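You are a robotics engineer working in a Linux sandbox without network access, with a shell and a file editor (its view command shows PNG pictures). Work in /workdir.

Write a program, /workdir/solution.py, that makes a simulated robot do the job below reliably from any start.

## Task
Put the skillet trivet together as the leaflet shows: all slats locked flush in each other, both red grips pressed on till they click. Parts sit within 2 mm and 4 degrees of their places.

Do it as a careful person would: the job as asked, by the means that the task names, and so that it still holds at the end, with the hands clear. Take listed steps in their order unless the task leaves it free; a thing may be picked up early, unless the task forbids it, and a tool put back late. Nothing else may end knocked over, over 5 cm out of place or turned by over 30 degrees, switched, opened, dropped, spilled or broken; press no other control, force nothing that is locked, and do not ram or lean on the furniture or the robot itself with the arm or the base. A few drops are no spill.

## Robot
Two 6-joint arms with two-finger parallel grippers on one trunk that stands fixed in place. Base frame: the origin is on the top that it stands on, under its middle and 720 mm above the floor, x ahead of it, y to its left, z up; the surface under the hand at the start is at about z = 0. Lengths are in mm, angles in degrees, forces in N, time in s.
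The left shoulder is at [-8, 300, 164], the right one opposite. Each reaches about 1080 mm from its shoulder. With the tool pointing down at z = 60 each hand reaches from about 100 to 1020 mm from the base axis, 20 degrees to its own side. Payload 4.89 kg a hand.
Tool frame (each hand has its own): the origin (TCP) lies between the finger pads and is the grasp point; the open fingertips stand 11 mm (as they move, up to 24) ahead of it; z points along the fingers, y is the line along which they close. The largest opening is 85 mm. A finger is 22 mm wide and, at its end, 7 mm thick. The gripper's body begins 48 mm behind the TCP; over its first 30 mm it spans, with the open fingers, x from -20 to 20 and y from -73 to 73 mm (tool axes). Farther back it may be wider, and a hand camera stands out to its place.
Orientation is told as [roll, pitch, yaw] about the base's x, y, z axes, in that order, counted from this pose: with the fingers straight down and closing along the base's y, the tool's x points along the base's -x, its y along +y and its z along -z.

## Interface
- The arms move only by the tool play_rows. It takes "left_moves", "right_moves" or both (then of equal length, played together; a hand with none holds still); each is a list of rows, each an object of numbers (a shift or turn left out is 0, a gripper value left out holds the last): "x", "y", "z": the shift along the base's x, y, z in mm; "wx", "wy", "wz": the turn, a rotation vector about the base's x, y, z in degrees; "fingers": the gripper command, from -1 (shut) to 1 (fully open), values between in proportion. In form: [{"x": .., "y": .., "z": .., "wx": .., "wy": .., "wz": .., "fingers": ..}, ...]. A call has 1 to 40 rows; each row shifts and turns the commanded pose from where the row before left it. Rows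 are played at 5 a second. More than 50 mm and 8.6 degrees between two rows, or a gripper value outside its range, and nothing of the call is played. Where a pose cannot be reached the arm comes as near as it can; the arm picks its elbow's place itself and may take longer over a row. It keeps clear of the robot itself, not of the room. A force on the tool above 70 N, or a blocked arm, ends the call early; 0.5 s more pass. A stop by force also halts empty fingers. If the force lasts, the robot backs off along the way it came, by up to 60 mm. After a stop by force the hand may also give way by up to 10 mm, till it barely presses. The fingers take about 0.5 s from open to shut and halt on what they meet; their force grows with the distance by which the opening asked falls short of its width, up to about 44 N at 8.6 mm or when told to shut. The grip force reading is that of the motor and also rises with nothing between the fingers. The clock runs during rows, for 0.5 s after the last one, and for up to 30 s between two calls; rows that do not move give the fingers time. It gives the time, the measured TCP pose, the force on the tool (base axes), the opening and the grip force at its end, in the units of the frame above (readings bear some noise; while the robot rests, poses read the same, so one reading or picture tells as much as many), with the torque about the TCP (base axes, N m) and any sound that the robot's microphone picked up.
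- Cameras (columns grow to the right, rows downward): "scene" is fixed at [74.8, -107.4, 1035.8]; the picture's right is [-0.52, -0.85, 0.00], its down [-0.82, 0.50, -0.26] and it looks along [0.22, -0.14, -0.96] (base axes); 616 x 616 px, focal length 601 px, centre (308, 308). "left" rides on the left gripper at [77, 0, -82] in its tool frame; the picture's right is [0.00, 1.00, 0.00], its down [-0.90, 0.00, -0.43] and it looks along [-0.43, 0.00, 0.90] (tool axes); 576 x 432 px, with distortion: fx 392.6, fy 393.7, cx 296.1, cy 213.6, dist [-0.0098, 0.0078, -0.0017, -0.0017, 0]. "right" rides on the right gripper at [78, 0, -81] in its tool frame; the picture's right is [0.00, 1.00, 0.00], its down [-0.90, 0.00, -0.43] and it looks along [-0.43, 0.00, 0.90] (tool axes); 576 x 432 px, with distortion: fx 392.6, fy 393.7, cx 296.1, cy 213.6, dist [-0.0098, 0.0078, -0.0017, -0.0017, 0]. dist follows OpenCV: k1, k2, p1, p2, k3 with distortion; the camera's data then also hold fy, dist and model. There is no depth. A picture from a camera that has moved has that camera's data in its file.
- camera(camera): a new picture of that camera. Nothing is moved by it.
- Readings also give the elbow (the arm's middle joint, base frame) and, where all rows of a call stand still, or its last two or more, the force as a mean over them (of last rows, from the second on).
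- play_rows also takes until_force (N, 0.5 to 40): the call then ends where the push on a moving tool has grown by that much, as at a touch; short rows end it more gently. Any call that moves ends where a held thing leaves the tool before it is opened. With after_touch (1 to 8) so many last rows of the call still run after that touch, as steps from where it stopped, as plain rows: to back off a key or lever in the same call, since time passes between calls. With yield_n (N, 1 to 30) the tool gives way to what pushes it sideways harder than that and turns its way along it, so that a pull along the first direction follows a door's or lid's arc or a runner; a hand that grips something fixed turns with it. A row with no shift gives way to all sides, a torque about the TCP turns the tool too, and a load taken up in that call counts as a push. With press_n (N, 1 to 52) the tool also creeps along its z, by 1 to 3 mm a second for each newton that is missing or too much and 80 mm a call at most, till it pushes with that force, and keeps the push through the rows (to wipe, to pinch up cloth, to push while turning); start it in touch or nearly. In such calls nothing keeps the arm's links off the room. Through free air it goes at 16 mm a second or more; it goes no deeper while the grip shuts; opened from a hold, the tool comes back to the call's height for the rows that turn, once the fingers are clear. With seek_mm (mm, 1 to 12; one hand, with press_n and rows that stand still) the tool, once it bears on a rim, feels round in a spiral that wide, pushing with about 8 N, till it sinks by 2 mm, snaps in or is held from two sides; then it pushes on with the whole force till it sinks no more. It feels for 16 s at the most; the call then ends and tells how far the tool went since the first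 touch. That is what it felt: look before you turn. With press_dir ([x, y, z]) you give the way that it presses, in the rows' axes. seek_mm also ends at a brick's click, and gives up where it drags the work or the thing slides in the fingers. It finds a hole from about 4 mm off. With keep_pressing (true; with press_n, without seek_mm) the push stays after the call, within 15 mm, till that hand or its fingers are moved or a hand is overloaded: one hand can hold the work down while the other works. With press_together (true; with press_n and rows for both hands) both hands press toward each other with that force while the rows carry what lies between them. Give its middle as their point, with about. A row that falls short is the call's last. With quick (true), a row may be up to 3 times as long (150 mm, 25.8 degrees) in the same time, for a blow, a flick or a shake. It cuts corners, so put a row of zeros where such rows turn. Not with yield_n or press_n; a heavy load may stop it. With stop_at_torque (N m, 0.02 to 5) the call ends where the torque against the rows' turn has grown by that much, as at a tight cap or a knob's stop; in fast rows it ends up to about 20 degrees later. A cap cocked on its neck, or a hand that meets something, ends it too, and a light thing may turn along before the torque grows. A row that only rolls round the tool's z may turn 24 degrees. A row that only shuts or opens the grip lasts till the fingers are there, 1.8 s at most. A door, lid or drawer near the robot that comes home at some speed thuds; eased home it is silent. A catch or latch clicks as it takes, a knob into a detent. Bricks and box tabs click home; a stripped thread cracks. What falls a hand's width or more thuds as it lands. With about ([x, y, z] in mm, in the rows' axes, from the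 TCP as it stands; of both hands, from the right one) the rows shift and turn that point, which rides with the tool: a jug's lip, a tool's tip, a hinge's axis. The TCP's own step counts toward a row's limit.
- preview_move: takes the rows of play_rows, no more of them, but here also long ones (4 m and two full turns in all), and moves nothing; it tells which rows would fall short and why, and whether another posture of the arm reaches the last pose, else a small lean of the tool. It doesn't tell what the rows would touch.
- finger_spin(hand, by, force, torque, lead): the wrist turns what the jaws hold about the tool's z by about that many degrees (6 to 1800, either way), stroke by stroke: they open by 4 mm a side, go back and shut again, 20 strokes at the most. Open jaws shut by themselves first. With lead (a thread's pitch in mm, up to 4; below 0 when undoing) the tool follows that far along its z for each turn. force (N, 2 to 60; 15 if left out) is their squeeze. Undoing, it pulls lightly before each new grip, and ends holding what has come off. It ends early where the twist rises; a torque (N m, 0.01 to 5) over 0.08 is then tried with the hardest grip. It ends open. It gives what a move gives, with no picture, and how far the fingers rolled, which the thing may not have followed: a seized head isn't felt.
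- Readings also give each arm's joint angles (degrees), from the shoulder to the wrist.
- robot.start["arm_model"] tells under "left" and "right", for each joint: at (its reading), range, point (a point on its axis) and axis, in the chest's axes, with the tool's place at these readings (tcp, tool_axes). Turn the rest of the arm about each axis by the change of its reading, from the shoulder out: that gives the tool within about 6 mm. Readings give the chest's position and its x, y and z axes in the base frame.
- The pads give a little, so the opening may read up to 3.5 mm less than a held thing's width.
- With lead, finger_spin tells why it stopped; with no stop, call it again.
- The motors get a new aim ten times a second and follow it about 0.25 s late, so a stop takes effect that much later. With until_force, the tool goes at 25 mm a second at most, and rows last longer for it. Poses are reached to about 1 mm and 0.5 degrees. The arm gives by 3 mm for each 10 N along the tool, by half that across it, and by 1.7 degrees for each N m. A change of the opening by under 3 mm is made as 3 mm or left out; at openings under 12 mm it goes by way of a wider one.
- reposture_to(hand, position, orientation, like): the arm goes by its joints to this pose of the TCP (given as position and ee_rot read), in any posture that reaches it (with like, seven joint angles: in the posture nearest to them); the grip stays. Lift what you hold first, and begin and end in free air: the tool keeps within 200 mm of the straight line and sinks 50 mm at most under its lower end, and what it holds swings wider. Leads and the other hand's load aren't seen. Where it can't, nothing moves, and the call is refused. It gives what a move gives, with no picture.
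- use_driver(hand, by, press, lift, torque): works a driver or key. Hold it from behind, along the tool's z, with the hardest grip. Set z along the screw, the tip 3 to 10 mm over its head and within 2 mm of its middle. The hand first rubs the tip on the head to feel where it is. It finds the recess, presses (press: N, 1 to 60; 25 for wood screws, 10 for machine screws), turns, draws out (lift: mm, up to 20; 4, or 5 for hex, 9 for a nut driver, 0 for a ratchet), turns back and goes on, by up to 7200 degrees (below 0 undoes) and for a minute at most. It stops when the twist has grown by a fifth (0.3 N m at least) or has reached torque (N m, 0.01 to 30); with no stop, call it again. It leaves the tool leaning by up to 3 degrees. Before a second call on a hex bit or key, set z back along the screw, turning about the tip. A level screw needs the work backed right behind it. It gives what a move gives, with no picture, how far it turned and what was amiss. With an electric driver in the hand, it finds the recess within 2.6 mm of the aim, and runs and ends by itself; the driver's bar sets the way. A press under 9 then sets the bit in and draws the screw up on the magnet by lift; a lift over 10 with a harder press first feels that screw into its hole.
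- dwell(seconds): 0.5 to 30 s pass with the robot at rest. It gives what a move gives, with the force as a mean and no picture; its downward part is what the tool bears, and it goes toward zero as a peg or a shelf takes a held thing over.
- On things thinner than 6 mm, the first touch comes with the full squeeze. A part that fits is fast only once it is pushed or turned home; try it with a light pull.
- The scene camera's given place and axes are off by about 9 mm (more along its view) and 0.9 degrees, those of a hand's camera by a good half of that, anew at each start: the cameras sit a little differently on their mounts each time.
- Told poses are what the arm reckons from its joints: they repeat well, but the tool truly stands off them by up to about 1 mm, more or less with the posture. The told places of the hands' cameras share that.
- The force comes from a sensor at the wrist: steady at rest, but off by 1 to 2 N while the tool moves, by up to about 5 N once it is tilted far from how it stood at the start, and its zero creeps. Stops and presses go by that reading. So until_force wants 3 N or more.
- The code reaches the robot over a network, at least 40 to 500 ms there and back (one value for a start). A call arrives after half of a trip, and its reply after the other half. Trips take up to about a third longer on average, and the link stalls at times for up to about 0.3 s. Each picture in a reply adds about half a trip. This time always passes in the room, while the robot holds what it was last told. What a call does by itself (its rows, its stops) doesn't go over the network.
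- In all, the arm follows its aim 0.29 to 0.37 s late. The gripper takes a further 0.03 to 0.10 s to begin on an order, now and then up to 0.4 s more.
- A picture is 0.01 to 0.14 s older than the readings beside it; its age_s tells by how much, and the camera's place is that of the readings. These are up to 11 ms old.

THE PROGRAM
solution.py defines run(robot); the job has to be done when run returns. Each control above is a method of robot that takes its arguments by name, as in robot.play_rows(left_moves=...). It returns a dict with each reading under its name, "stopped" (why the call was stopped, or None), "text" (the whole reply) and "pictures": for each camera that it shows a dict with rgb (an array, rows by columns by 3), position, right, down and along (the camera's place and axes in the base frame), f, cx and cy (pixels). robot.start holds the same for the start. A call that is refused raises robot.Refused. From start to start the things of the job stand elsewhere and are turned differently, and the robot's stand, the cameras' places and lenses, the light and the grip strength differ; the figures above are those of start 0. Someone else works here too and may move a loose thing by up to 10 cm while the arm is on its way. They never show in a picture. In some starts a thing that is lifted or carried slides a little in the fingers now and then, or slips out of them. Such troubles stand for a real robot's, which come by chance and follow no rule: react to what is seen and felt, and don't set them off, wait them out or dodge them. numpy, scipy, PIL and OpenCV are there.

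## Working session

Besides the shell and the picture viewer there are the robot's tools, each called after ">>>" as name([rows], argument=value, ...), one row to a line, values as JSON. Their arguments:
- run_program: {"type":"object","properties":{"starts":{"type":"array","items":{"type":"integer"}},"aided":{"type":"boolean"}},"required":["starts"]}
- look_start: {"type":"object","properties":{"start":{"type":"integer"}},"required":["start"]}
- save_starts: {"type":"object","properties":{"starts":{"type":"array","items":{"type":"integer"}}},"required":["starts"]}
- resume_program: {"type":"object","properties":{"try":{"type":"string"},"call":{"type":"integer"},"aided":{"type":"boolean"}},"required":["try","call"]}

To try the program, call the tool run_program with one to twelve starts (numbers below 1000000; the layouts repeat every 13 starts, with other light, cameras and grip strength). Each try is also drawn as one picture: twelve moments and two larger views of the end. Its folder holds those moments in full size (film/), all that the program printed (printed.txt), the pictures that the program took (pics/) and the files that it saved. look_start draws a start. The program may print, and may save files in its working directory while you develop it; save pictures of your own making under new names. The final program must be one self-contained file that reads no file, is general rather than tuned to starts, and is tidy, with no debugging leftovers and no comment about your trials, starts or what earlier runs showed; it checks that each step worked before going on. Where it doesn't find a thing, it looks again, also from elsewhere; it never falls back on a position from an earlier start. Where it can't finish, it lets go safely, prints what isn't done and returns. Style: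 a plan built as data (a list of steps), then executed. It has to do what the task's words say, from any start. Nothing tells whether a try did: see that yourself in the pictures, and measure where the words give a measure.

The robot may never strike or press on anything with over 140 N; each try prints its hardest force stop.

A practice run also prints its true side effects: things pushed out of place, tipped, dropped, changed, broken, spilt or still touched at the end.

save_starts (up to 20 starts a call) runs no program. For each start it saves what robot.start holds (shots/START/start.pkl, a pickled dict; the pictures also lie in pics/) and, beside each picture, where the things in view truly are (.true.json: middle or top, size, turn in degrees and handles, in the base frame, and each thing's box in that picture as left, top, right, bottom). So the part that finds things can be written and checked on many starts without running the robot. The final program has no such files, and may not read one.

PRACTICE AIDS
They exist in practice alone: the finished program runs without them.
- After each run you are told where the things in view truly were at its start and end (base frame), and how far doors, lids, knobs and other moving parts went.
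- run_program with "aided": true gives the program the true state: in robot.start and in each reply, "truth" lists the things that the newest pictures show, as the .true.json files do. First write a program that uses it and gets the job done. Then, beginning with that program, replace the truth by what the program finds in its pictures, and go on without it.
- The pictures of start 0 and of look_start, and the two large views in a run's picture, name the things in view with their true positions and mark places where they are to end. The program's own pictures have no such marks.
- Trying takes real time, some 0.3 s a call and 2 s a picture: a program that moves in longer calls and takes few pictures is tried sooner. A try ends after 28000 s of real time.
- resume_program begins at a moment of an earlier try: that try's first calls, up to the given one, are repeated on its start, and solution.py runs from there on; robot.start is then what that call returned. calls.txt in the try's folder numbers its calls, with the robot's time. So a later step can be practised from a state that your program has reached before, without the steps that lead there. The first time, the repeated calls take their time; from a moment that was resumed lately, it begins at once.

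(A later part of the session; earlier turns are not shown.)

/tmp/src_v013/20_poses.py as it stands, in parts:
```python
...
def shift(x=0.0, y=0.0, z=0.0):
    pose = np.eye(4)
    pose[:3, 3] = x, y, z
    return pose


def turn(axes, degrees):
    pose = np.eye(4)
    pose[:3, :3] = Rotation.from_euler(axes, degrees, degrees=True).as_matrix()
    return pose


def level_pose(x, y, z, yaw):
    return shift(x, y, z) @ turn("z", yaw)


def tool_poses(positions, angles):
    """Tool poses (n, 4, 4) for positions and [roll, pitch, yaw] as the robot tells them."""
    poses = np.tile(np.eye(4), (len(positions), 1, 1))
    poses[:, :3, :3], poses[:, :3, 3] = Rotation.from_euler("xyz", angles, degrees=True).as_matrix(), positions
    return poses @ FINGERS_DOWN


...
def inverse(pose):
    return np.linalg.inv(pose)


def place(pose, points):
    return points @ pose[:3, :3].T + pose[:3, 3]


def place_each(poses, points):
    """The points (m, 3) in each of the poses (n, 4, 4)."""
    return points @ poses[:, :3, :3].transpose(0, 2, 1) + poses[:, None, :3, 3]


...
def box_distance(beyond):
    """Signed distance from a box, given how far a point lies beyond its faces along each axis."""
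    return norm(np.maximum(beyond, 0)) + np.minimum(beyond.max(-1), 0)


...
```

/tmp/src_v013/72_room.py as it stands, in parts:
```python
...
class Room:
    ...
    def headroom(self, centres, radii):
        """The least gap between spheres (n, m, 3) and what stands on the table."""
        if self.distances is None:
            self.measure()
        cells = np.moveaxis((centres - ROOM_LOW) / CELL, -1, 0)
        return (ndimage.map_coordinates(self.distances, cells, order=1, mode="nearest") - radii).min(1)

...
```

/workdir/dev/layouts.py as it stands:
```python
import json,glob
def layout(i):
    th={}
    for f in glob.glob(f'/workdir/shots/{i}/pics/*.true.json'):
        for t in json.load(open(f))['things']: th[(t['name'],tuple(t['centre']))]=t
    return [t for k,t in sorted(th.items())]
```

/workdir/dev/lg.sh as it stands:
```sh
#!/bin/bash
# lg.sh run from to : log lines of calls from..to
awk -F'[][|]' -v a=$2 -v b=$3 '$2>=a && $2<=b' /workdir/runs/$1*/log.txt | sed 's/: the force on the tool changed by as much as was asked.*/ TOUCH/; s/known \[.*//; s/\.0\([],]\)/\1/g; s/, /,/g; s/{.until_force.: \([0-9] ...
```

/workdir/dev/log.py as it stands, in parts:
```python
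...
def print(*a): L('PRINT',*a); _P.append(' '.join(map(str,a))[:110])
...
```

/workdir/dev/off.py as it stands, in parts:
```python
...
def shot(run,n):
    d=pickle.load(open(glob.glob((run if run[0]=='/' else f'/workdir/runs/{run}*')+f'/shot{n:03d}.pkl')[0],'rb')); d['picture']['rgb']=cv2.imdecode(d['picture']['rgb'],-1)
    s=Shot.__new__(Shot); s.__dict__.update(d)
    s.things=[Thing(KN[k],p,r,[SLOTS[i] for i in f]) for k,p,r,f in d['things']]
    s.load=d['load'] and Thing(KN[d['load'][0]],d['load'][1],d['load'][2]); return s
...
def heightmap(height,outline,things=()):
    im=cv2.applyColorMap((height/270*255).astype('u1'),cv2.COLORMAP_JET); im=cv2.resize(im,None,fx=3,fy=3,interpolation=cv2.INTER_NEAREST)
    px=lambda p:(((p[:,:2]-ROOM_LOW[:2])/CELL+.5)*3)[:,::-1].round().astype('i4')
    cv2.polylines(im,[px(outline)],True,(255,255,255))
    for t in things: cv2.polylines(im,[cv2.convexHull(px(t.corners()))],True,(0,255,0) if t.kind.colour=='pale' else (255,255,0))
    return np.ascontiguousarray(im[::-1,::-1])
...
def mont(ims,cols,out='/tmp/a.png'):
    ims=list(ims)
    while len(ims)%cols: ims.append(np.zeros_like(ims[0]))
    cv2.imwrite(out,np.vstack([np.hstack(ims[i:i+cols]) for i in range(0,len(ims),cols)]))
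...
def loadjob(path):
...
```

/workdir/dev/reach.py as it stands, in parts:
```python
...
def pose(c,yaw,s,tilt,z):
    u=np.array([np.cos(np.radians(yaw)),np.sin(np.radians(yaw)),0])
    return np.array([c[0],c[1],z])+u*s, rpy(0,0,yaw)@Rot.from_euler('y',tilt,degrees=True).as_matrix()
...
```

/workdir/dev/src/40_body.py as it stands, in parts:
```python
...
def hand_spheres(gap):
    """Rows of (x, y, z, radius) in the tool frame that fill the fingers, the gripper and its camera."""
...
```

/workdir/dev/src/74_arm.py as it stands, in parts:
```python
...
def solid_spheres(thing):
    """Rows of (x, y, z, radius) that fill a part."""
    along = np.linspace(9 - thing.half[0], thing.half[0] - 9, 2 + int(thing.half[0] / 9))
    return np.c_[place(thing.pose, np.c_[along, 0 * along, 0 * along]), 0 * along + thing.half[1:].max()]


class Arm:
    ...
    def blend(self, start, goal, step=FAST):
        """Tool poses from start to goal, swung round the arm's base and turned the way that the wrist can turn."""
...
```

View /workdir/runs/019_start16/film.png

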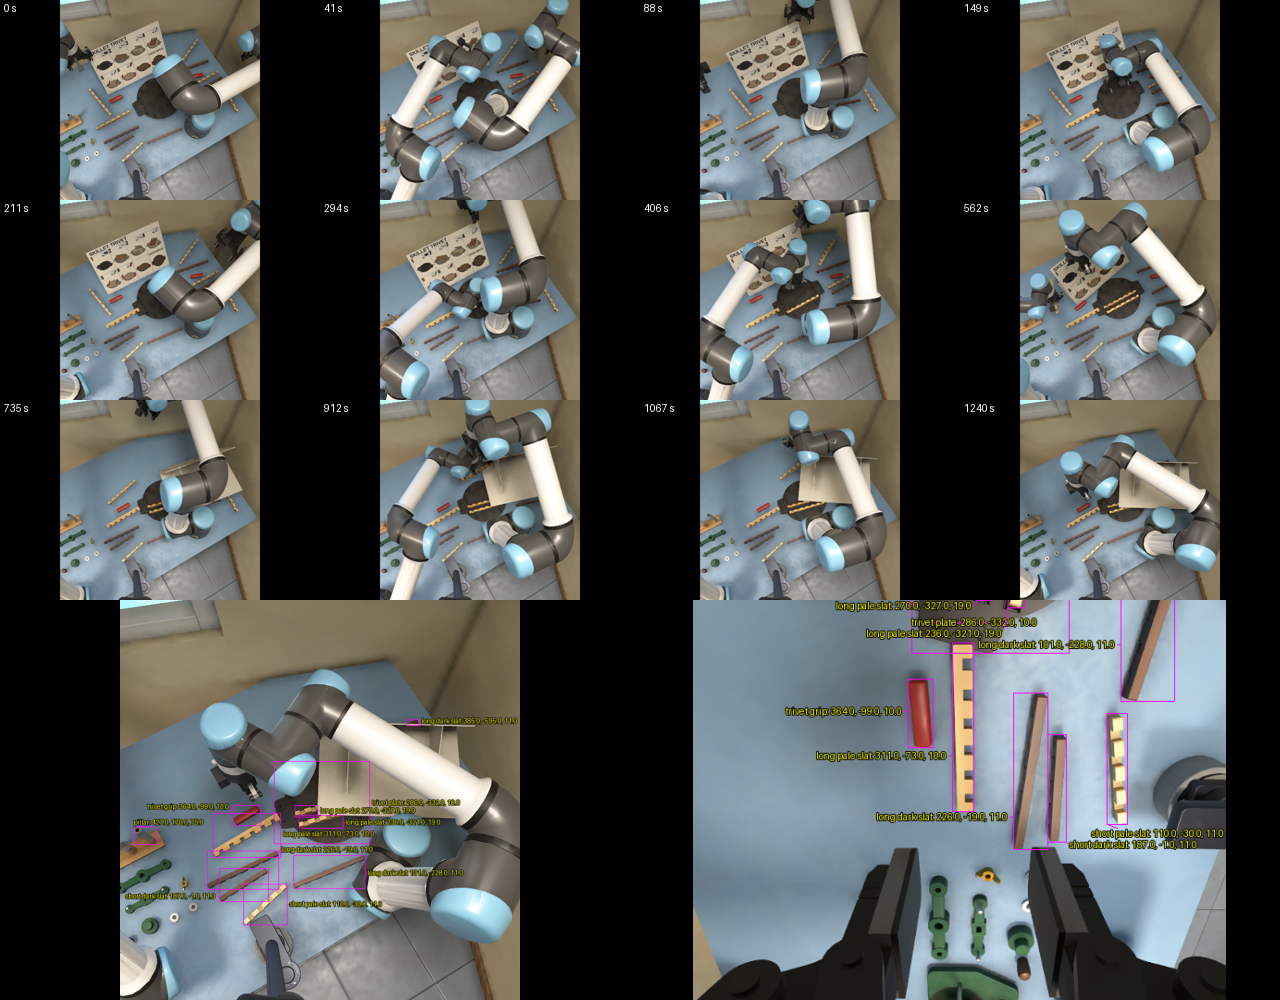

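```bash
cd /workdir; cat > /tmp/t2.py <<'E'
exec(open('/workdir/dev/off.py').read())
import os
for run in sorted(glob.glob('/workdir/runs/019_start*')):
    last=None; out=[]
    for f in sorted(glob.glob(run+'/shot*.pkl')):
        d=pickle.load(open(f,'rb'))
        for t in d['truth'] or []:
            if t['name']=='leaflet':
                k=(tuple(t['centre']),t['yaw'],t.get('tilt'))
                if k!=last: out.append((d['n'],*k)); last=k
    print(run[-7:],out[:8])
E
python3 /tmp/t2.py; ls runs/019_start16/film; grep -n "SHOT 6[0-5] \|SHOT 5[5-9] " runs/019_start16/log.txt
```

```text
start13 [(3, (646.0, 615.0, 133.0), -90.0, 0), (5, (613.0, -273.0, 133.0), -92.0, 0)]
start14 [(5, (565.0, -278.0, 133.0), -89.0, 0), (208, (646.0, 615.0, 133.0), -90.0, 0), (209, (565.0, -278.0, 133.0), -89.0, 0), (211, (646.0, 615.0, 133.0), -90.0, 0), (213, (565.0, -278.0, 133.0), -89.0, 0), (224, (646.0, 615.0, 133.0), -90.0, 0), (226, (565.0, -278.0, 133.0), -89.0, 0), (261, (646.0, 615.0, 133.0), -90.0, 0)]
start15 [(0, (608.0, -103.0, 133.0), -95.0, 0)]
start16 [(2, (574.0, -268.0, 133.0), -91.0, 0), (43, (568.0, -267.0, 133.0), -89.0, 0), (66, (536.0, -257.0, 133.0), -76.0, 0), (69, (296.0, -545.0, 47.0), -90.0, 119), (70, (282.0, -568.0, 46.0), -94.0, 119), (74, (277.0, -574.0, 46.0), -96.0, 119), (76, (278.0, -574.0, 46.0), -96.0, 119), (82, (274.0, -577.0, 46.0), -97.0, 120)]
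start17 [(0, (559.0, -6.0, 133.0), -90.0, 0)]
start18 [(0, (615.0, -274.0, 133.0), -93.0, 0)]
start19 [(5, (613.0, -248.0, 133.0), -90.0, 0)]
start20 [(0, (604.0, -94.0, 133.0), -95.0, 0)]
start21 [(6, (600.0, -259.0, 133.0), -90.0, 0)]
start22 [(6, (532.0, -320.0, 133.0), -91.0, 0)]
start23 [(0, (603.0, -60.0, 133.0), -90.0, 0)]
start25 [(0, (617.0, -47.0, 133.0), -94.0, 0)]
00_0s.png
01_41s.png
02_88s.png
03_149s.png
04_211s.png
05_294s.png
06_406s.png
07_562s.png
08_735s.png
09_912s.png
10_1067s.png
11_1240s.png
369:[247|399] SHOT 55 left [297.2, -341.0, 179.9, 0.1, 23.9, -150.3]
376:[252|406] SHOT 56 left [321.6, -284.6, 230.4, -0.1, 12.5, -51.2]
381:[255|410] SHOT 57 right [386.7, -566.7, 340.4, 0.2, 24.2, -45.8]
389:[262|422] SHOT 58 right [282.1, -637.5, 80.9, -0.2, -10.1, 91.0]
400:[271|437] SHOT 59 right [300.1, -273.7, 81.0, 0.3, -10.0, -90.0]
419:[288|462] SHOT 60 right [359.5, -330.6, 180.2, 0.1, 23.7, -28.6]
425:[291|465] SHOT 61 right [366.4, -305.3, 180.6, -0.1, 24.1, -30.7]
430:[294|468] SHOT 62 right [368.2, -278.7, 229.5, -0.2, 24.0, 27.7]
435:[297|471] SHOT 63 right [342.9, -320.6, 229.6, 0.0, 23.9, 4.3]
442:[302|478] SHOT 64 right [479.0, -587.4, 75.2, 0.2, 0.0, -58.9]
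468:[330|526] SHOT 65 left [443.4, 26.2, 75.9, 0.3, -0.5, 165.4]
```

```bash
cd /workdir; W=170 dev/lg.sh 019_start16 300 326 | grep -v "parts " | cut -c1-165; grep -n "SHOT 4[123] " runs/019_start16/log.txt; cat > /tmp/t2.py <<'E'
exec(open('/workdir/dev/off.py').read())
ims=[]
for f in ('survey','end'):
    j=loadjob(f'/workdir/runs/019_start16/{f}.pkl'); im=heightmap(j.scene.room.height,j.scene.room.outline,j.scene.things); ims.append(im[30:330,200:600])
mont(ims,2)
E
python3 /tmp/t2.py
```

```text
[300|478]   r 12  [479,-587.4,75.2] [0.2,0,-58.9] F [0.3,-0.6,0.2] gap 36.1  
[302|478] SHOT 64 right [479,-587.4,75.2,0.2,0,-58.9]
[302|478]    plate None 
[303|480]   r 2  [478.8,-587.1,74.3] [0.1,-0.1,-58.9] F [0.7,-0.4,-0.1] gap 36.1  
[303|480]    - lps/90(494.8,-613.6,6.0)@121.0 lost 1
[304|482]   r 10 uf8 [479.1,-587.3,27.5] [0.1,-0.1,-58.9] F [0.6,0,0.1] gap 36.1  
[305|484]   r 3  [479.1,-587.3,27.5] [0.1,-0.1,-58.9] F [0.7,-0.1,0.4] gap 22.1  
[306|486]   r 3  [478.8,-586.9,75.1] [0.1,0,-58.9] F [0.4,-0.5,-0.5] gap 22.1  
[306|486] PICKED right lps/90(494.8,-613.6,6.0)@121.0 cost 3.0 grasp [30.7,-0,22.4,0,0,180] open 36
[307|487]   l 3  [596.7,110.1,380] [0,-0.2,-11.5] F [-0.7,-0.9,0] gap 42.1  
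[307|487]   route right [469.3,-15.2,95.2,45,0,-0] 4 False 0.5s
[309|491]   r 11  [368.3,-368.8,96.2] [0.1,0.1,-73] F [0.7,-0.1,-0.6] gap 22.1  
[311|496]   r 16  [317.3,-17.1,154.3] [44.7,0.3,-4.7] F [1.9,2.2,4.2] gap 22.1  
[313|498]   r 7  [469.5,-15.5,95.2] [45,0,-0.1] F [1.9,1.9,3.3] gap 22.1  
[315|501]   l 9  [546.6,69.7,150.5] [-44.8,-0.1,-0.2] F [-0.3,-0.6,1.8] gap 42.1  
[317|506]   l 20 uf8 [546.2,13.7,94.6] [-44.8,0,-0.3] F [-0.2,-0.6,1.4] gap 42.1  
[318|508]   l 3  [546.9,13.3,94.6] [-44.8,-0.1,0.1] F [-0.3,-0.3,2] gap 12.0  
[319|509]   r 3  [469.3,-15.6,95.2] [45.1,0.1,-0.1] F [1.6,2.2,3.8] gap 35.6  
[320|511]   r 7  [469.2,-71.6,152.1] [45.1,0.1,-0.1] F [1.6,2.4,3.7] gap 35.6  
[320|511] HAND_OVER  1.2s
[320|511]   route left [443.9,26.2,77,0.1,-0.3,165.6] 4 False 0.2s
[322|516]   r 13  [388.9,-230.2,379.8] [0.3,0.1,49.4] F [0.5,-0.5,-0.4] gap 35.6  
[322|516]   park right True 1.3s
[324|518]   l 5  [445.2,-12.6,87] [-44.9,0.1,-19.7] F [-0.3,-0.8,1.3] gap 12.0  
[326|524]   l 26  [519.7,-14.8,87.3] [-0.3,-0.3,-167.8] F [-0.5,-0.7,-0.2] gap 12.0  
245:[154|267] SHOT 41 right [533.1, -643.1, 258.6, -0.2, 12.0, 63.5]
254:[163|279] SHOT 42 left [426.6, -3.5, 78.9, 0.1, 0.2, 11.5]
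267:[174|294] SHOT 43 left [266.0, -276.5, 79.5, 0.0, 0.1, -89.9]
```

View /tmp/a.png

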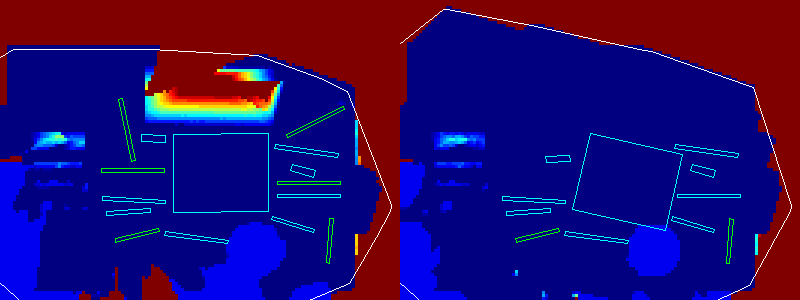

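```bash
cd /workdir; W=170 dev/lg.sh 019_start16 163 174 | grep -v "parts " | cut -c1-165; cat > /tmp/t2.py <<'E'
exec(open('/workdir/dev/off.py').read())
j=loadjob(f'/workdir/runs/019_start16/survey.pkl'); arm=j.arms[0]
def board(c,yaw):
    P=level_pose(c[0],c[1],0,yaw+90)@shift(-96.5)@turn('y',-63)@shift(148.5,0,-2)
    return lambda pts: box_distance(np.abs(place(inverse(P),pts))-(148.5,210,2))
def T(p,a): return tool_poses([p],[a])[0]
def chk(a,b,load,B):
    poses=arm.blend(a,b,10); hs=hand_spheres(12)
    for nm_,sp in(('hand',hs),('load',solid_spheres(load))):
        P=place_each(poses,sp[:,:3]); d=B(P)-sp[:,3]; h=j.scene.room.headroom(P,sp[:,3]); k=np.unravel_index(d.argmin(),d.shape); print(nm_,'true',d.min().round(1),'at',P[k].round(),'map there',h[k[0]].round(1),'map min',h.min().round(1))
s=shot('019_start16',65); print(s.load.pose[:3,3]); B=board((568,-267),-89)
chk(T([546.9,13.3,94.6],[-44.8,0,0]),T([445.2,-12.6,87],[-44.9,0.1,-19.7]),s.load,B)
chk(T([445.2,-12.6,87],[-44.9,0.1,-19.7]),T([519.7,-14.8,87.3],[-0.3,-0.3,-167.8]),s.load,B)
chk(T([519.7,-14.8,87.3],[-0.3,-0.3,-167.8]),T([443.4,26.2,75.9],[0.3,-0.5,165.4]),s.load,B)
E
python3 /tmp/t2.py
```

```text
[163|279] SHOT 42 left [426.6,-3.5,78.9,0.1,0.2,11.5]
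[163|279]    plate None 
[164|281]   l 2  [426.4,-2.4,78.4] [0,0.2,11.4] F [-0.2,-0.5,0] gap 26.0  
[165|282]   l 2  [426.1,-2.3,79.8] [0.1,0.2,11.4] F [-0.3,-0.4,-0.4] gap 26.0  
[165|282]    - lps(459.5,3.4,11.0)@11.6 lost 1
[166|285]   l 10 uf8 [426.5,-2.5,32.6] [0.1,0.3,11.4] F [-0.4,-1,0.3] gap 26.0  
[167|286]   l 3  [426.5,-2.5,32.9] [0.1,0.2,11.4] F [-0.3,-1,0.2] gap 12.0  
[168|288]   l 3  [425.9,-2.2,79.1] [0.1,0.3,11.4] F [0.1,-0.5,-0.5] gap 12.0  
[168|288] PICKED left lps(459.5,3.4,11.0)@11.6 cost 11.9 grasp [-34,0,22.2,0,0,0] open 26
[168|288]   route left [265.7,-276.4,78.9,0,0,-90] 3 False 0.1s
[170|290]   l 5  [344.7,74.7,88.6] [0.2,0,24.2] F [0.1,-0.9,-0.3] gap 12.0  
[172|294]   l 16  [266,-276.5,79.5] [0,0.1,-89.9] F [-0.5,-0.3,-0.4] gap 12.0  
[174|294] SHOT 43 left [266,-276.5,79.5,0,0.1,-89.9]
[174|294]    plate 0.29 0.97 p(316.7,-310.4,4.0)@-90.0 err[-0.3,-0.4,0] 
[174|294] AIM 0 [265.6,-276.7,41,-0,-0,-90] now [266,-276.5,79.5,0,0.1,-89.9]
[46.99  0.   19.79]
hand true 31.5 at [495. -26.  83.] map there 31.6 map min 31.0
load true 8.3 at [498. -40.  73.] map there 8.4 map min 8.3
hand true -21.4 at [549. -58. 152.] map there 3.8 map min 2.5
load true 5.9 at [486. -54.  71.] map there 8.0 map min 6.7
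hand true -2.9 at [531. -64. 163.] map there 8.2 map min 8.2
load true 27.9 at [486. -22.  67.] map there 26.5 map min 26.5
```

```bash
cd /workdir; ls; ls dev dev/src; wc -l dev/src/*.py
```

```text
dev
pics
runs
shots
solution.py
start0
dev:
base.py
build.py
crop.py
e1.py
e2.py
e3.py
e4.py
e5.py
ed.py
geo1.py
hm.py
inject.py
kin.py
layouts.py
lg.sh
log.py
mock.py
mocks.sh
mont.py
off.py
ortho_scene.py
reach.py
src
why.py
x.npy
x_survey.py

dev/src:
10_head.py
20_poses.py
30_shapes.py
40_body.py
50_view.py
60_fit.py
65_find.py
70_track.py
72_room.py
74_arm.py
76_planner.py
80_scene.py
82_survey.py
84_strays.py
85_handling.py
88_handler.py
90_job.py
99_run.py
    64 dev/src/10_head.py
    89 dev/src/20_poses.py
   212 dev/src/30_shapes.py
    98 dev/src/40_body.py
   108 dev/src/50_view.py
   134 dev/src/60_fit.py
   171 dev/src/65_find.py
   100 dev/src/70_track.py
    82 dev/src/72_room.py
   148 dev/src/74_arm.py
   162 dev/src/76_planner.py
   159 dev/src/80_scene.py
   196 dev/src/82_survey.py
    82 dev/src/84_strays.py
   296 dev/src/85_handling.py
   232 dev/src/88_handler.py
   156 dev/src/90_job.py
    43 dev/src/99_run.py
  2532 total
```

```bash
cd /workdir; cat dev/src/10_head.py dev/src/20_poses.py dev/src/30_shapes.py dev/src/40_body.py
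```

```text
"""Puts the skillet trivet together with the two arms, guided by the hand cameras.

Lengths are in mm and forces in N; poses are 4 x 4 matrices in the base frame.
"""
from collections import deque
from dataclasses import dataclass, field, replace
from functools import lru_cache
from itertools import chain, islice, product

import cv2
import numpy as np
from scipy import ndimage
from scipy.sparse.csgraph import dijkstra
from scipy.spatial import ConvexHull
from scipy.spatial.distance import cdist
from scipy.spatial.transform import Rotation

# ---------------------------------------------------------------- the kit and the plan

PITCH = 34.0            # from one notch to the next
NOTCH = 12.4            # width of a notch
CHAMFER = 0.6           # how far under its top a slat's eased cross edges seem to lie
PLATE_RADIUS = 130.0
PLATE_TOP = 8.0
TAB_END = 158.0         # from the plate's middle to the end of a tab
TAB_SIDE = 49.0
PEG_LINE = 143.0        # from the plate's middle to a pair of pegs
PEG_SIDE = 25.0
GRIP_ROUNDING = 4.0


@dataclass(frozen=True)
class Kind:
    name: str
    colour: str
    size: tuple


LONG_PALE = Kind("long pale slat", "pale", (212.0, 12.0, 22.0))
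SHORT_PALE = Kind("short pale slat", "pale", (148.0, 12.0, 22.0))
LONG_DARK = Kind("long dark slat", "dark", (212.0, 12.0, 22.0))
SHORT_DARK = Kind("short dark slat", "dark", (148.0, 12.0, 22.0))
GRIP = Kind("red grip", "red", (80.0, 22.0, 20.0))
PLATE = Kind("plate", "grey", (2 * TAB_END, 2 * PLATE_RADIUS, PLATE_TOP))
SEAT = Kind("seat for the end of a pale slat", "grey", (16.0, 20.0, 10.0))
PEG = Kind("peg", "grey", (7.0, 7.0, 11.0))
PEG_PAIR = Kind("pair of pegs", "grey", (7.0, 2 * PEG_SIDE + 7.0, 11.0))
PART_KINDS = (LONG_PALE, SHORT_PALE, LONG_DARK, SHORT_DARK, GRIP)


@dataclass(frozen=True)
class Slot:
    """A part's place on the plate, whose x runs from tab to tab."""
    kind: Kind
    x: float
    y: float
    yaw: float


INNER = [k * PITCH for k in (-1.5, -0.5, 0.5, 1.5)]
OUTER = [k * PITCH for k in (-2.5, 2.5)]
SLOTS = ([Slot(LONG_PALE, 0, y, 0) for y in INNER] + [Slot(SHORT_PALE, 0, y, 0) for y in OUTER]
         + [Slot(LONG_DARK, x, 0, 90) for x in INNER] + [Slot(SHORT_DARK, x, 0, 90) for x in OUTER]
         + [Slot(GRIP, x, 0, 90) for x in (-PEG_LINE, PEG_LINE)])
# ---------------------------------------------------------------- poses

UP = np.array([0.0, 0.0, 1.0])
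FINGERS_DOWN = np.diag([-1.0, 1.0, -1.0, 1.0])


def shift(x=0.0, y=0.0, z=0.0):
    pose = np.eye(4)
    pose[:3, 3] = x, y, z
    return pose


def turn(axes, degrees):
    pose = np.eye(4)
    pose[:3, :3] = Rotation.from_euler(axes, degrees, degrees=True).as_matrix()
    return pose


def level_pose(x, y, z, yaw):
    return shift(x, y, z) @ turn("z", yaw)


def tool_poses(positions, angles):
    """Tool poses (n, 4, 4) for positions and [roll, pitch, yaw] as the robot tells them."""
    poses = np.tile(np.eye(4), (len(positions), 1, 1))
    poses[:, :3, :3], poses[:, :3, 3] = Rotation.from_euler("xyz", angles, degrees=True).as_matrix(), positions
    return poses @ FINGERS_DOWN


def tool_angles(poses):
    return Rotation.from_matrix((poses @ FINGERS_DOWN)[..., :3, :3]).as_euler("xyz", degrees=True)


def twist_pose(twist):
    """The pose for a shift (mm) and a rotation vector (degrees)."""
    pose = shift(*twist[:3])
    pose[:3, :3] = Rotation.from_rotvec(twist[3:], degrees=True).as_matrix()
    return pose


def pose_twist(pose):
    return np.r_[pose[:3, 3], Rotation.from_matrix(pose[:3, :3]).as_rotvec(degrees=True)]


def inverse(pose):
    return np.linalg.inv(pose)


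def place(pose, points):
    return points @ pose[:3, :3].T + pose[:3, 3]


def place_each(poses, points):
    """The points (m, 3) in each of the poses (n, 4, 4)."""
    return points @ poses[:, :3, :3].transpose(0, 2, 1) + poses[:, None, :3, 3]


def heading(pose):
    return np.degrees(np.arctan2(pose[1, 0], pose[0, 0]))


def wrapped(degrees, period=360.0):
    return (degrees + period / 2) % period - period / 2


def norm(vectors):
    return np.linalg.norm(vectors, axis=-1)


def unit(vectors):
    return vectors / (norm(vectors)[..., None] + 1e-9)


def dot(a, b):
    return (a * b).sum(-1)


def box_corners(low, high):
    return np.array(list(product(*zip(low, high))), float)


def box_distance(beyond):
    """Signed distance from a box, given how far a point lies beyond its faces along each axis."""
    return norm(np.maximum(beyond, 0)) + np.minimum(beyond.max(-1), 0)


def slot_pose(slot):
    """Where a seated part's middle lies, counted from the plate's middle."""
    return level_pose(slot.x, slot.y, (PLATE_TOP + slot.kind.size[2]) / 2, slot.yaw)
# ---------------------------------------------------------------- what the things look like

UPRIGHT, ON_SIDE, UPSIDE_DOWN = 0, 90, 180      # a part's roll about its length
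WARM, RIM, RED, TOOTH, CONTRAST = range(5)      # the picture channel that falls at an edge; the last may also rise


def half_size(kind, roll):
    length, width, height = kind.size
    return np.array([length, height, width] if roll == ON_SIDE else kind.size) / 2


@dataclass
class Edges:
    """Points on a thing's outline, each with its tangent and the way out of the thing."""
    points: np.ndarray
    tangents: np.ndarray
    outward: np.ndarray
    channel: np.ndarray
    weight: np.ndarray      # share of one independent reading
    end: np.ndarray         # -1 or 1 on the thing's two ends, else 0
    slack: np.ndarray       # mm by which shadows may blur the edge

    @staticmethod
    def along(points, outward, channel, readings, end=0, slack=0.0):
        count = len(points)
        outward = np.broadcast_to(np.asarray(outward, float), (count, 3))
        return Edges(points, unit(np.gradient(points, axis=0)), outward, np.full(count, channel),
                     np.full(count, readings / count), np.full(count, end), np.full(count, slack))

    @staticmethod
    def line(start, stop, outward, *rest):
        count = max(4, int(norm(np.subtract(stop, start)) / 3.5))
        return Edges.along(np.linspace(start, stop, count), outward, *rest)

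    @staticmethod
    def joined(pieces):
        return Edges(*(np.concatenate(column) for column in zip(*(vars(p).values() for p in pieces))))

    def only(self, keep):
        return Edges(*(column[keep] for column in vars(self).values()))

    def moved(self, pose):
        axes = pose[:3, :3].T
        return replace(self, points=place(pose, self.points), tangents=self.tangents @ axes, outward=self.outward @ axes)


def teeth(kind):
    """From where to where each tooth of a slat runs."""
    half = kind.size[0] / 2
    notches = [x for x in sorted(INNER + OUTER) if abs(x) < half]
    return list(zip([-half] + [x + NOTCH / 2 for x in notches], [x - NOTCH / 2 for x in notches] + [half]))


def notches_up(kind, roll):
    return (kind.colour, roll) in (("pale", UPRIGHT), ("dark", UPSIDE_DOWN))


@lru_cache(None)
def slat_edges(kind, roll, facing=0):
    """The edges of the faces that a slat turns upward, and the foot of the end (-1 or 1) that faces the camera."""
    half, side, top = half_size(kind, roll)
    lines = [((facing * half, -3, CHAMFER - top), (facing * half, 3, CHAMFER - top), (facing, 0, 0), WARM, 1, facing, 0.5)
             ] if facing else []
    if roll == ON_SIDE:
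        comb = -1 if kind.colour == "pale" else 1
        lines.append(((3 - half, -comb * side, top), (half - 3, -comb * side, top), (0, -comb, 0), WARM, 3))
        for a, b in teeth(kind):
            lines.append(((a + 3, comb * side, top), (b - 3, comb * side, top), (0, comb, 0), WARM, 0.5))
            for x, way in ((a, -1), (b, 1)):
                if abs(x) == half:
                    lines.append(((x, 3 - side, top), (x, side - 3, top), (way, 0, 0), WARM, 1, way))
                else:
                    lines.append(((x, comb * 3, top), (x, comb * 8, top), (way, 0, 0), WARM, 0.2))
            if b < half:
                lines.append(((b + 3, 0, top), (b + NOTCH - 3, 0, top), (0, comb, 0), WARM, 0.2))
    else:
        for a, b in teeth(kind) if notches_up(kind, roll) else [(-half, half)]:
            for way in (-1, 1):
                lines.append(((a + 3, way * side, top), (b - 3, way * side, top), (0, way, 0), WARM,
                              3 * (b - a) / (2 * half)))
            for x, way in ((a, -1), (b, 1)):
                reading = (WARM, 1, way, 0.3) if abs(x) == half else (TOOTH, 0.1)
                lines.append(((x, -3, top - CHAMFER), (x, 3, top - CHAMFER), (way, 0, 0), *reading))
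    return Edges.joined([Edges.line(*line) for line in lines])


def grip_edges(roll, eye):
    """The outline of the rounded grip as it is seen from eye, in the grip's own axes."""
    core = half_size(GRIP, roll) - GRIP_ROUNDING
    pieces = []
    for axis, first, second in ((0, 1, 2), (1, 0, 2), (2, 0, 1)):
        for a, b in product((-1, 1), repeat=2):
            middle = np.zeros(3)
            middle[[first, second]] = a * core[first], b * core[second]
            sight = eye - middle
            if (a * sight[first] > 0) == (b * sight[second] > 0):
                continue
            tangent = np.eye(3)[axis]
            outward = unit(np.cross(tangent, sight))
            outward *= np.sign(outward @ middle)
            middle += GRIP_ROUNDING * outward
            reach = tangent * (core[axis] - 1)
            readings, end = (2.5, 0) if axis == 0 else (1.0 if axis == 1 else 0.2, a)
            slack = (0.6 if axis == 0 else 0.0) if axis != 2 and middle[2] > 0 else 3.0
            pieces.append(Edges.line(middle - reach, middle + reach, outward, RED, readings, end, slack))
    return Edges.joined(pieces)


@lru_cache(None)
def rim_edges():
    """The upper rim of the plate: two arcs and two slightly tapered tabs."""
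    top, end = PLATE_TOP / 2 - 0.4, TAB_END - 0.5
    angles = np.radians(np.arange(25, 156, 1.5))
    radial = np.c_[np.cos(angles), np.sin(angles), 0 * angles]
    pieces = []
    for way in (-1, 1):
        pieces.append(Edges.along(way * PLATE_RADIUS * radial + top * UP, way * radial, RIM, 8))
        pieces.append(Edges.line((way * end, -34, top), (way * end, 34, top), (way, 0, 0), RIM, 2.5, way))
        for side in (-1, 1):
            pieces.append(Edges.line((way * 126, side * 48.2, top), (way * 147, side * 45.2, top),
                                     (way * 0.14, side, 0), RIM, 1, way))
    return Edges.joined(pieces)


def plate_outline(margin=0.0):
    """The plate's disc and its bar of tabs as two convex polygons."""
    angles = np.radians(np.arange(0, 360, 10))
    disc = (PLATE_RADIUS + margin) * np.c_[np.cos(angles), np.sin(angles), 0 * angles]
    bar = np.array([TAB_END + margin, TAB_SIDE + margin, PLATE_TOP / 2])
    return disc, box_corners(-bar, bar)


@dataclass(eq=False)
class Thing:
    """A part or the plate; its pose has x along its length and z up."""
    kind: Kind
    pose: np.ndarray
    roll: int = UPRIGHT
    filled: list = field(default_factory=list)      # the plate's slots that hold a part

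    @property
    def half(self):
        return half_size(self.kind, self.roll)

    @property
    def middle(self):
        return self.pose[:3, 3]

    def at(self, pose):
        return Thing(self.kind, pose, self.roll, self.filled)

    def seated(self, slot):
        return Thing(slot.kind, self.pose @ slot_pose(slot))

    def blocks(self):
        """The boxes that may hide something or be in the way."""
        return [self.seated(slot) for slot in self.filled] if self.kind == PLATE else [self]

    def solids(self):
        """All of the thing that a finger may meet."""
        if self.kind != PLATE:
            return [self]
        studs = [Slot(SEAT, way * (slot.kind.size[0] / 2 - 4), slot.y, 0)
                 for slot in SLOTS if slot.kind.colour == "pale" for way in (-1, 1)]
        studs += [Slot(PEG, x * PEG_LINE, y * PEG_SIDE, 0) for x, y in product((-1, 1), repeat=2)]
        return [self] + [self.seated(slot) for slot in studs + self.filled]

    def corners(self, margin=0.0):
        return place(self.pose, box_corners(-self.half - margin, self.half + margin))

    def top(self):
        """Points spread over the thing's upper face, well inside its outline."""
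        if self.kind == PLATE:
            return place(self.pose, np.concatenate([share * plate_outline()[0] for share in (0.55, 0.9)]))
        along = np.linspace(4 - self.half[0], self.half[0] - 4, 21)
        return place(self.pose, np.c_[along, 0 * along, 0 * along + self.half[2]])

    def overlaps(self, other):
        return np.mean(self.distance(other.top()) < 3) > 0.25

    def distance(self, points):
        """Signed distance of points from a part's box, or from the plate's disc and tabs."""
        own = np.abs(place(inverse(self.pose), points))
        if self.kind != PLATE:
            return box_distance(own - self.half)
        disc = np.stack([norm(own[..., :2]) - PLATE_RADIUS, own[..., 2] - self.half[2]], -1)
        return np.minimum(box_distance(disc), box_distance(own - (TAB_END, TAB_SIDE, self.half[2])))

    def hides(self, eye, points):
        """Which of the points lie behind the thing's box, seen from eye."""
        into = inverse(self.pose)
        start, ray = place(into, points), place(into, eye) - place(into, points)
        ray = np.where(np.abs(ray) < 1e-6, 1e-6, ray)
        a, b = (-self.half - start) / ray, (self.half - start) / ray
        return np.maximum(np.minimum(a, b).max(-1), 0) < np.minimum(np.maximum(a, b).min(-1), 1)

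    def edges(self, eye):
        """The edges that a camera at eye can measure, in the base frame."""
        own_eye = place(inverse(self.pose), eye)
        if self.kind == GRIP:
            return grip_edges(self.roll, own_eye).moved(self.pose)
        if self.kind != PLATE:
            facing = int(np.sign(own_eye[0])) if abs(own_eye[0]) > self.half[0] + 0.08 * own_eye[2] else 0
            edges = slat_edges(self.kind, self.roll, facing).moved(self.pose)
            among_pale = self.kind.colour == "dark" and self.middle[2] > self.half[2] + PLATE_TOP / 2
            return replace(edges, channel=np.full_like(edges.channel, CONTRAST)) if among_pale else edges
        rim = rim_edges()
        wall_shows = dot(unit(own_eye - rim.points), rim.outward) > 0
        rim = replace(rim, points=rim.points - np.outer(wall_shows, PLATE_TOP * UP), slack=1.5 * wall_shows)
        slats = [slat_edges(slot.kind, UPRIGHT).moved(slot_pose(slot))
                 for slot in self.filled if slot.kind.colour == "pale"]
        return Edges.joined([rim] + slats).moved(self.pose)
# ---------------------------------------------------------------- the robot's own shape

UPPER_ARM, FOREARM, WRIST_OFFSET, WRIST_LINK, TOOL_LENGTH = 425.0, 392.0, 134.0, 100.0, 242.0
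JOINT_LOW = np.array([-165.0, -90.0, 14.0, -62.0, 20.0, -170.0])
JOINT_HIGH = np.array([165.0, 108.0, 158.0, 268.0, 160.0, 170.0])
FULLY_OPEN = 85.0
BASE_LINKS = ("foot", "column")
TRUNK_LINKS = ("column", "shoulder", "upper")
WRIST_LINKS = ("wrist 1", "wrist 2", "wrist 3")
OUTER_LINKS = ("elbow", "forearm") + WRIST_LINKS
MOVING_LINKS = ("shoulder", "upper") + OUTER_LINKS


def finger_reach(gap):
    """How far the fingertips stand ahead of the TCP."""
    return np.sqrt(57.5 ** 2 - (gap / 2 - 5.6) ** 2) - 33.3


def finger_boxes(gap):
    """Corners of the boxes that hold the fingers and their links, in the tool frame."""
    tip, inner = finger_reach(gap), gap / 2
    pad = box_corners((-11, inner, tip - 40), (11, inner + 8, tip))
    joint = box_corners((-10, inner + 2, tip - 56), (10, inner + 14, tip - 42))
    back = np.r_[joint, box_corners((-8, inner + 6, tip - 14), (8, inner + 13, tip - 12))]
    links = np.r_[joint, box_corners((-10, inner + 14, tip - 58), (10, inner + 32, tip - 45)),
                  box_corners((-16, 0, -90), (16, 64, -76))]
    return [box * (1, way, 1) for box in (pad, back, links) for way in (-1, 1)]


@lru_cache(64)
def hand_spheres(gap):
    """Rows of (x, y, z, radius) in the tool frame that fill the fingers, the gripper and its camera."""
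    tip, inner = finger_reach(gap), gap / 2
    finger = [(x, inner + 3.6, tip - z, 3.6) for x in (-7.5, 7.5) for z in (3.6, 14)]
    finger += [(0, inner + 7, tip - 26, 11), (0, inner + 17, tip - 47, 18), (0, 50, -76, 21), (0, 24, -70, 26)]
    body = [(0, 0, -105, 42), (0, 0, -145, 42), (80, 0, -95, 32), (50, 0, -125, 30)]
    return np.array([(x, way * y, z, r) for x, y, z, r in finger for way in (-1, 1)] + body)


def segment_distance(points, start, stop):
    """Distances of points (n, m, 3) from one segment (n, 3) for each n."""
    along = (stop - start)[:, None]
    offset = points - start[:, None]
    return norm(offset - np.clip(dot(offset, along) / dot(along, along), 0, 1)[..., None] * along)


class Linkage:
    """The joint angles and the links of one arm for a batch of tool poses."""

    def __init__(self, shoulder, tools):
        mirror = np.array([1.0, -np.sign(shoulder[1]), 1.0])
        shoulder = shoulder * mirror
        across, ahead = tools[:, :3, 0] * mirror, tools[:, :3, 2] * mirror
        wrist = tools[:, :3, 3] * mirror - TOOL_LENGTH * ahead
        reach = wrist - shoulder
        radius = norm(reach[:, :2])
        swing = np.arctan2(reach[:, 1], reach[:, 0]) - np.arcsin(WRIST_OFFSET / np.maximum(radius, WRIST_OFFSET))
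        out = np.c_[np.cos(swing), np.sin(swing), 0 * swing]
        side = np.cross(UP, out)
        link = unit(np.cross(ahead, side))
        r, z = dot(reach - WRIST_LINK * link, out), (reach - WRIST_LINK * link)[:, 2]
        cosine = np.clip((r * r + z * z - UPPER_ARM ** 2 - FOREARM ** 2) / (2 * UPPER_ARM * FOREARM), -1, 1)
        bend = np.arccos(cosine)
        lean = np.arctan2(r, z) - np.arctan2(FOREARM * np.sin(bend), UPPER_ARM + FOREARM * cosine)
        pitch = np.degrees(lean + bend - np.arctan2(dot(link, out), link[:, 2])) + 90
        spin = np.arctan2(dot(across, np.cross(link, ahead)), -dot(across, link))
        self.angles = np.c_[wrapped(np.degrees(swing)), np.degrees(lean), np.degrees(bend), wrapped(pitch - 103) + 103,
                            np.degrees(np.arccos(np.clip(dot(ahead, side), -1, 1))), np.degrees(spin)]
        self.slack = np.minimum(np.minimum(self.angles - JOINT_LOW, JOINT_HIGH - self.angles).min(1),
                                radius - WRIST_OFFSET - 25)

        axis = np.broadcast_to(shoulder, wrist.shape)
        upper = out * np.sin(lean)[:, None] + UP * np.cos(lean)[:, None]
        root, elbow = axis + 138 * side, axis + 7 * side + UPPER_ARM * upper
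        middle = wrist - WRIST_LINK * link
        first = middle - 127 * side
        capsules = {"foot": (axis - 164 * UP, axis - 120 * UP, 76), "column": (axis - 100 * UP, axis + 20 * UP, 60),
                    "shoulder": (root - 100 * side, root + 20 * side, 60), "upper": (root, root + 400 * upper, 52),
                    "elbow": (elbow - 10 * side, elbow + 140 * side, 60), "forearm": (elbow, first, 42),
                    "wrist 1": (first - 20 * side, first + 120 * side, 42),
                    "wrist 2": (middle - 10 * link, middle + 110 * link, 42),
                    "wrist 3": (wrist - 20 * ahead, wrist + 60 * ahead, 42)}
        self.capsules = {name: (a * mirror, b * mirror, r) for name, (a, b, r) in capsules.items()}

    def spheres(self, names=None):
        """Centres (n, m, 3) and radii (m) that fill the named links."""
        centres, radii = [], []
        for name in names or self.capsules:
            start, stop, radius = self.capsules[name]
            count = 2 + int(norm(stop[0] - start[0]) / 60)
            centres.append(np.linspace(start, stop, count, axis=1))
            radii += [radius] * count
        return np.concatenate(centres, 1), np.array(radii, float)

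    def clearance(self, centres, radii, names=None):
        """The least gap between spheres (n, m, 3) and the named links."""
        return np.min([(segment_distance(centres, start, stop) - radii - radius).min(1)
                       for start, stop, radius in map(self.capsules.get, names or self.capsules)], axis=0)
```

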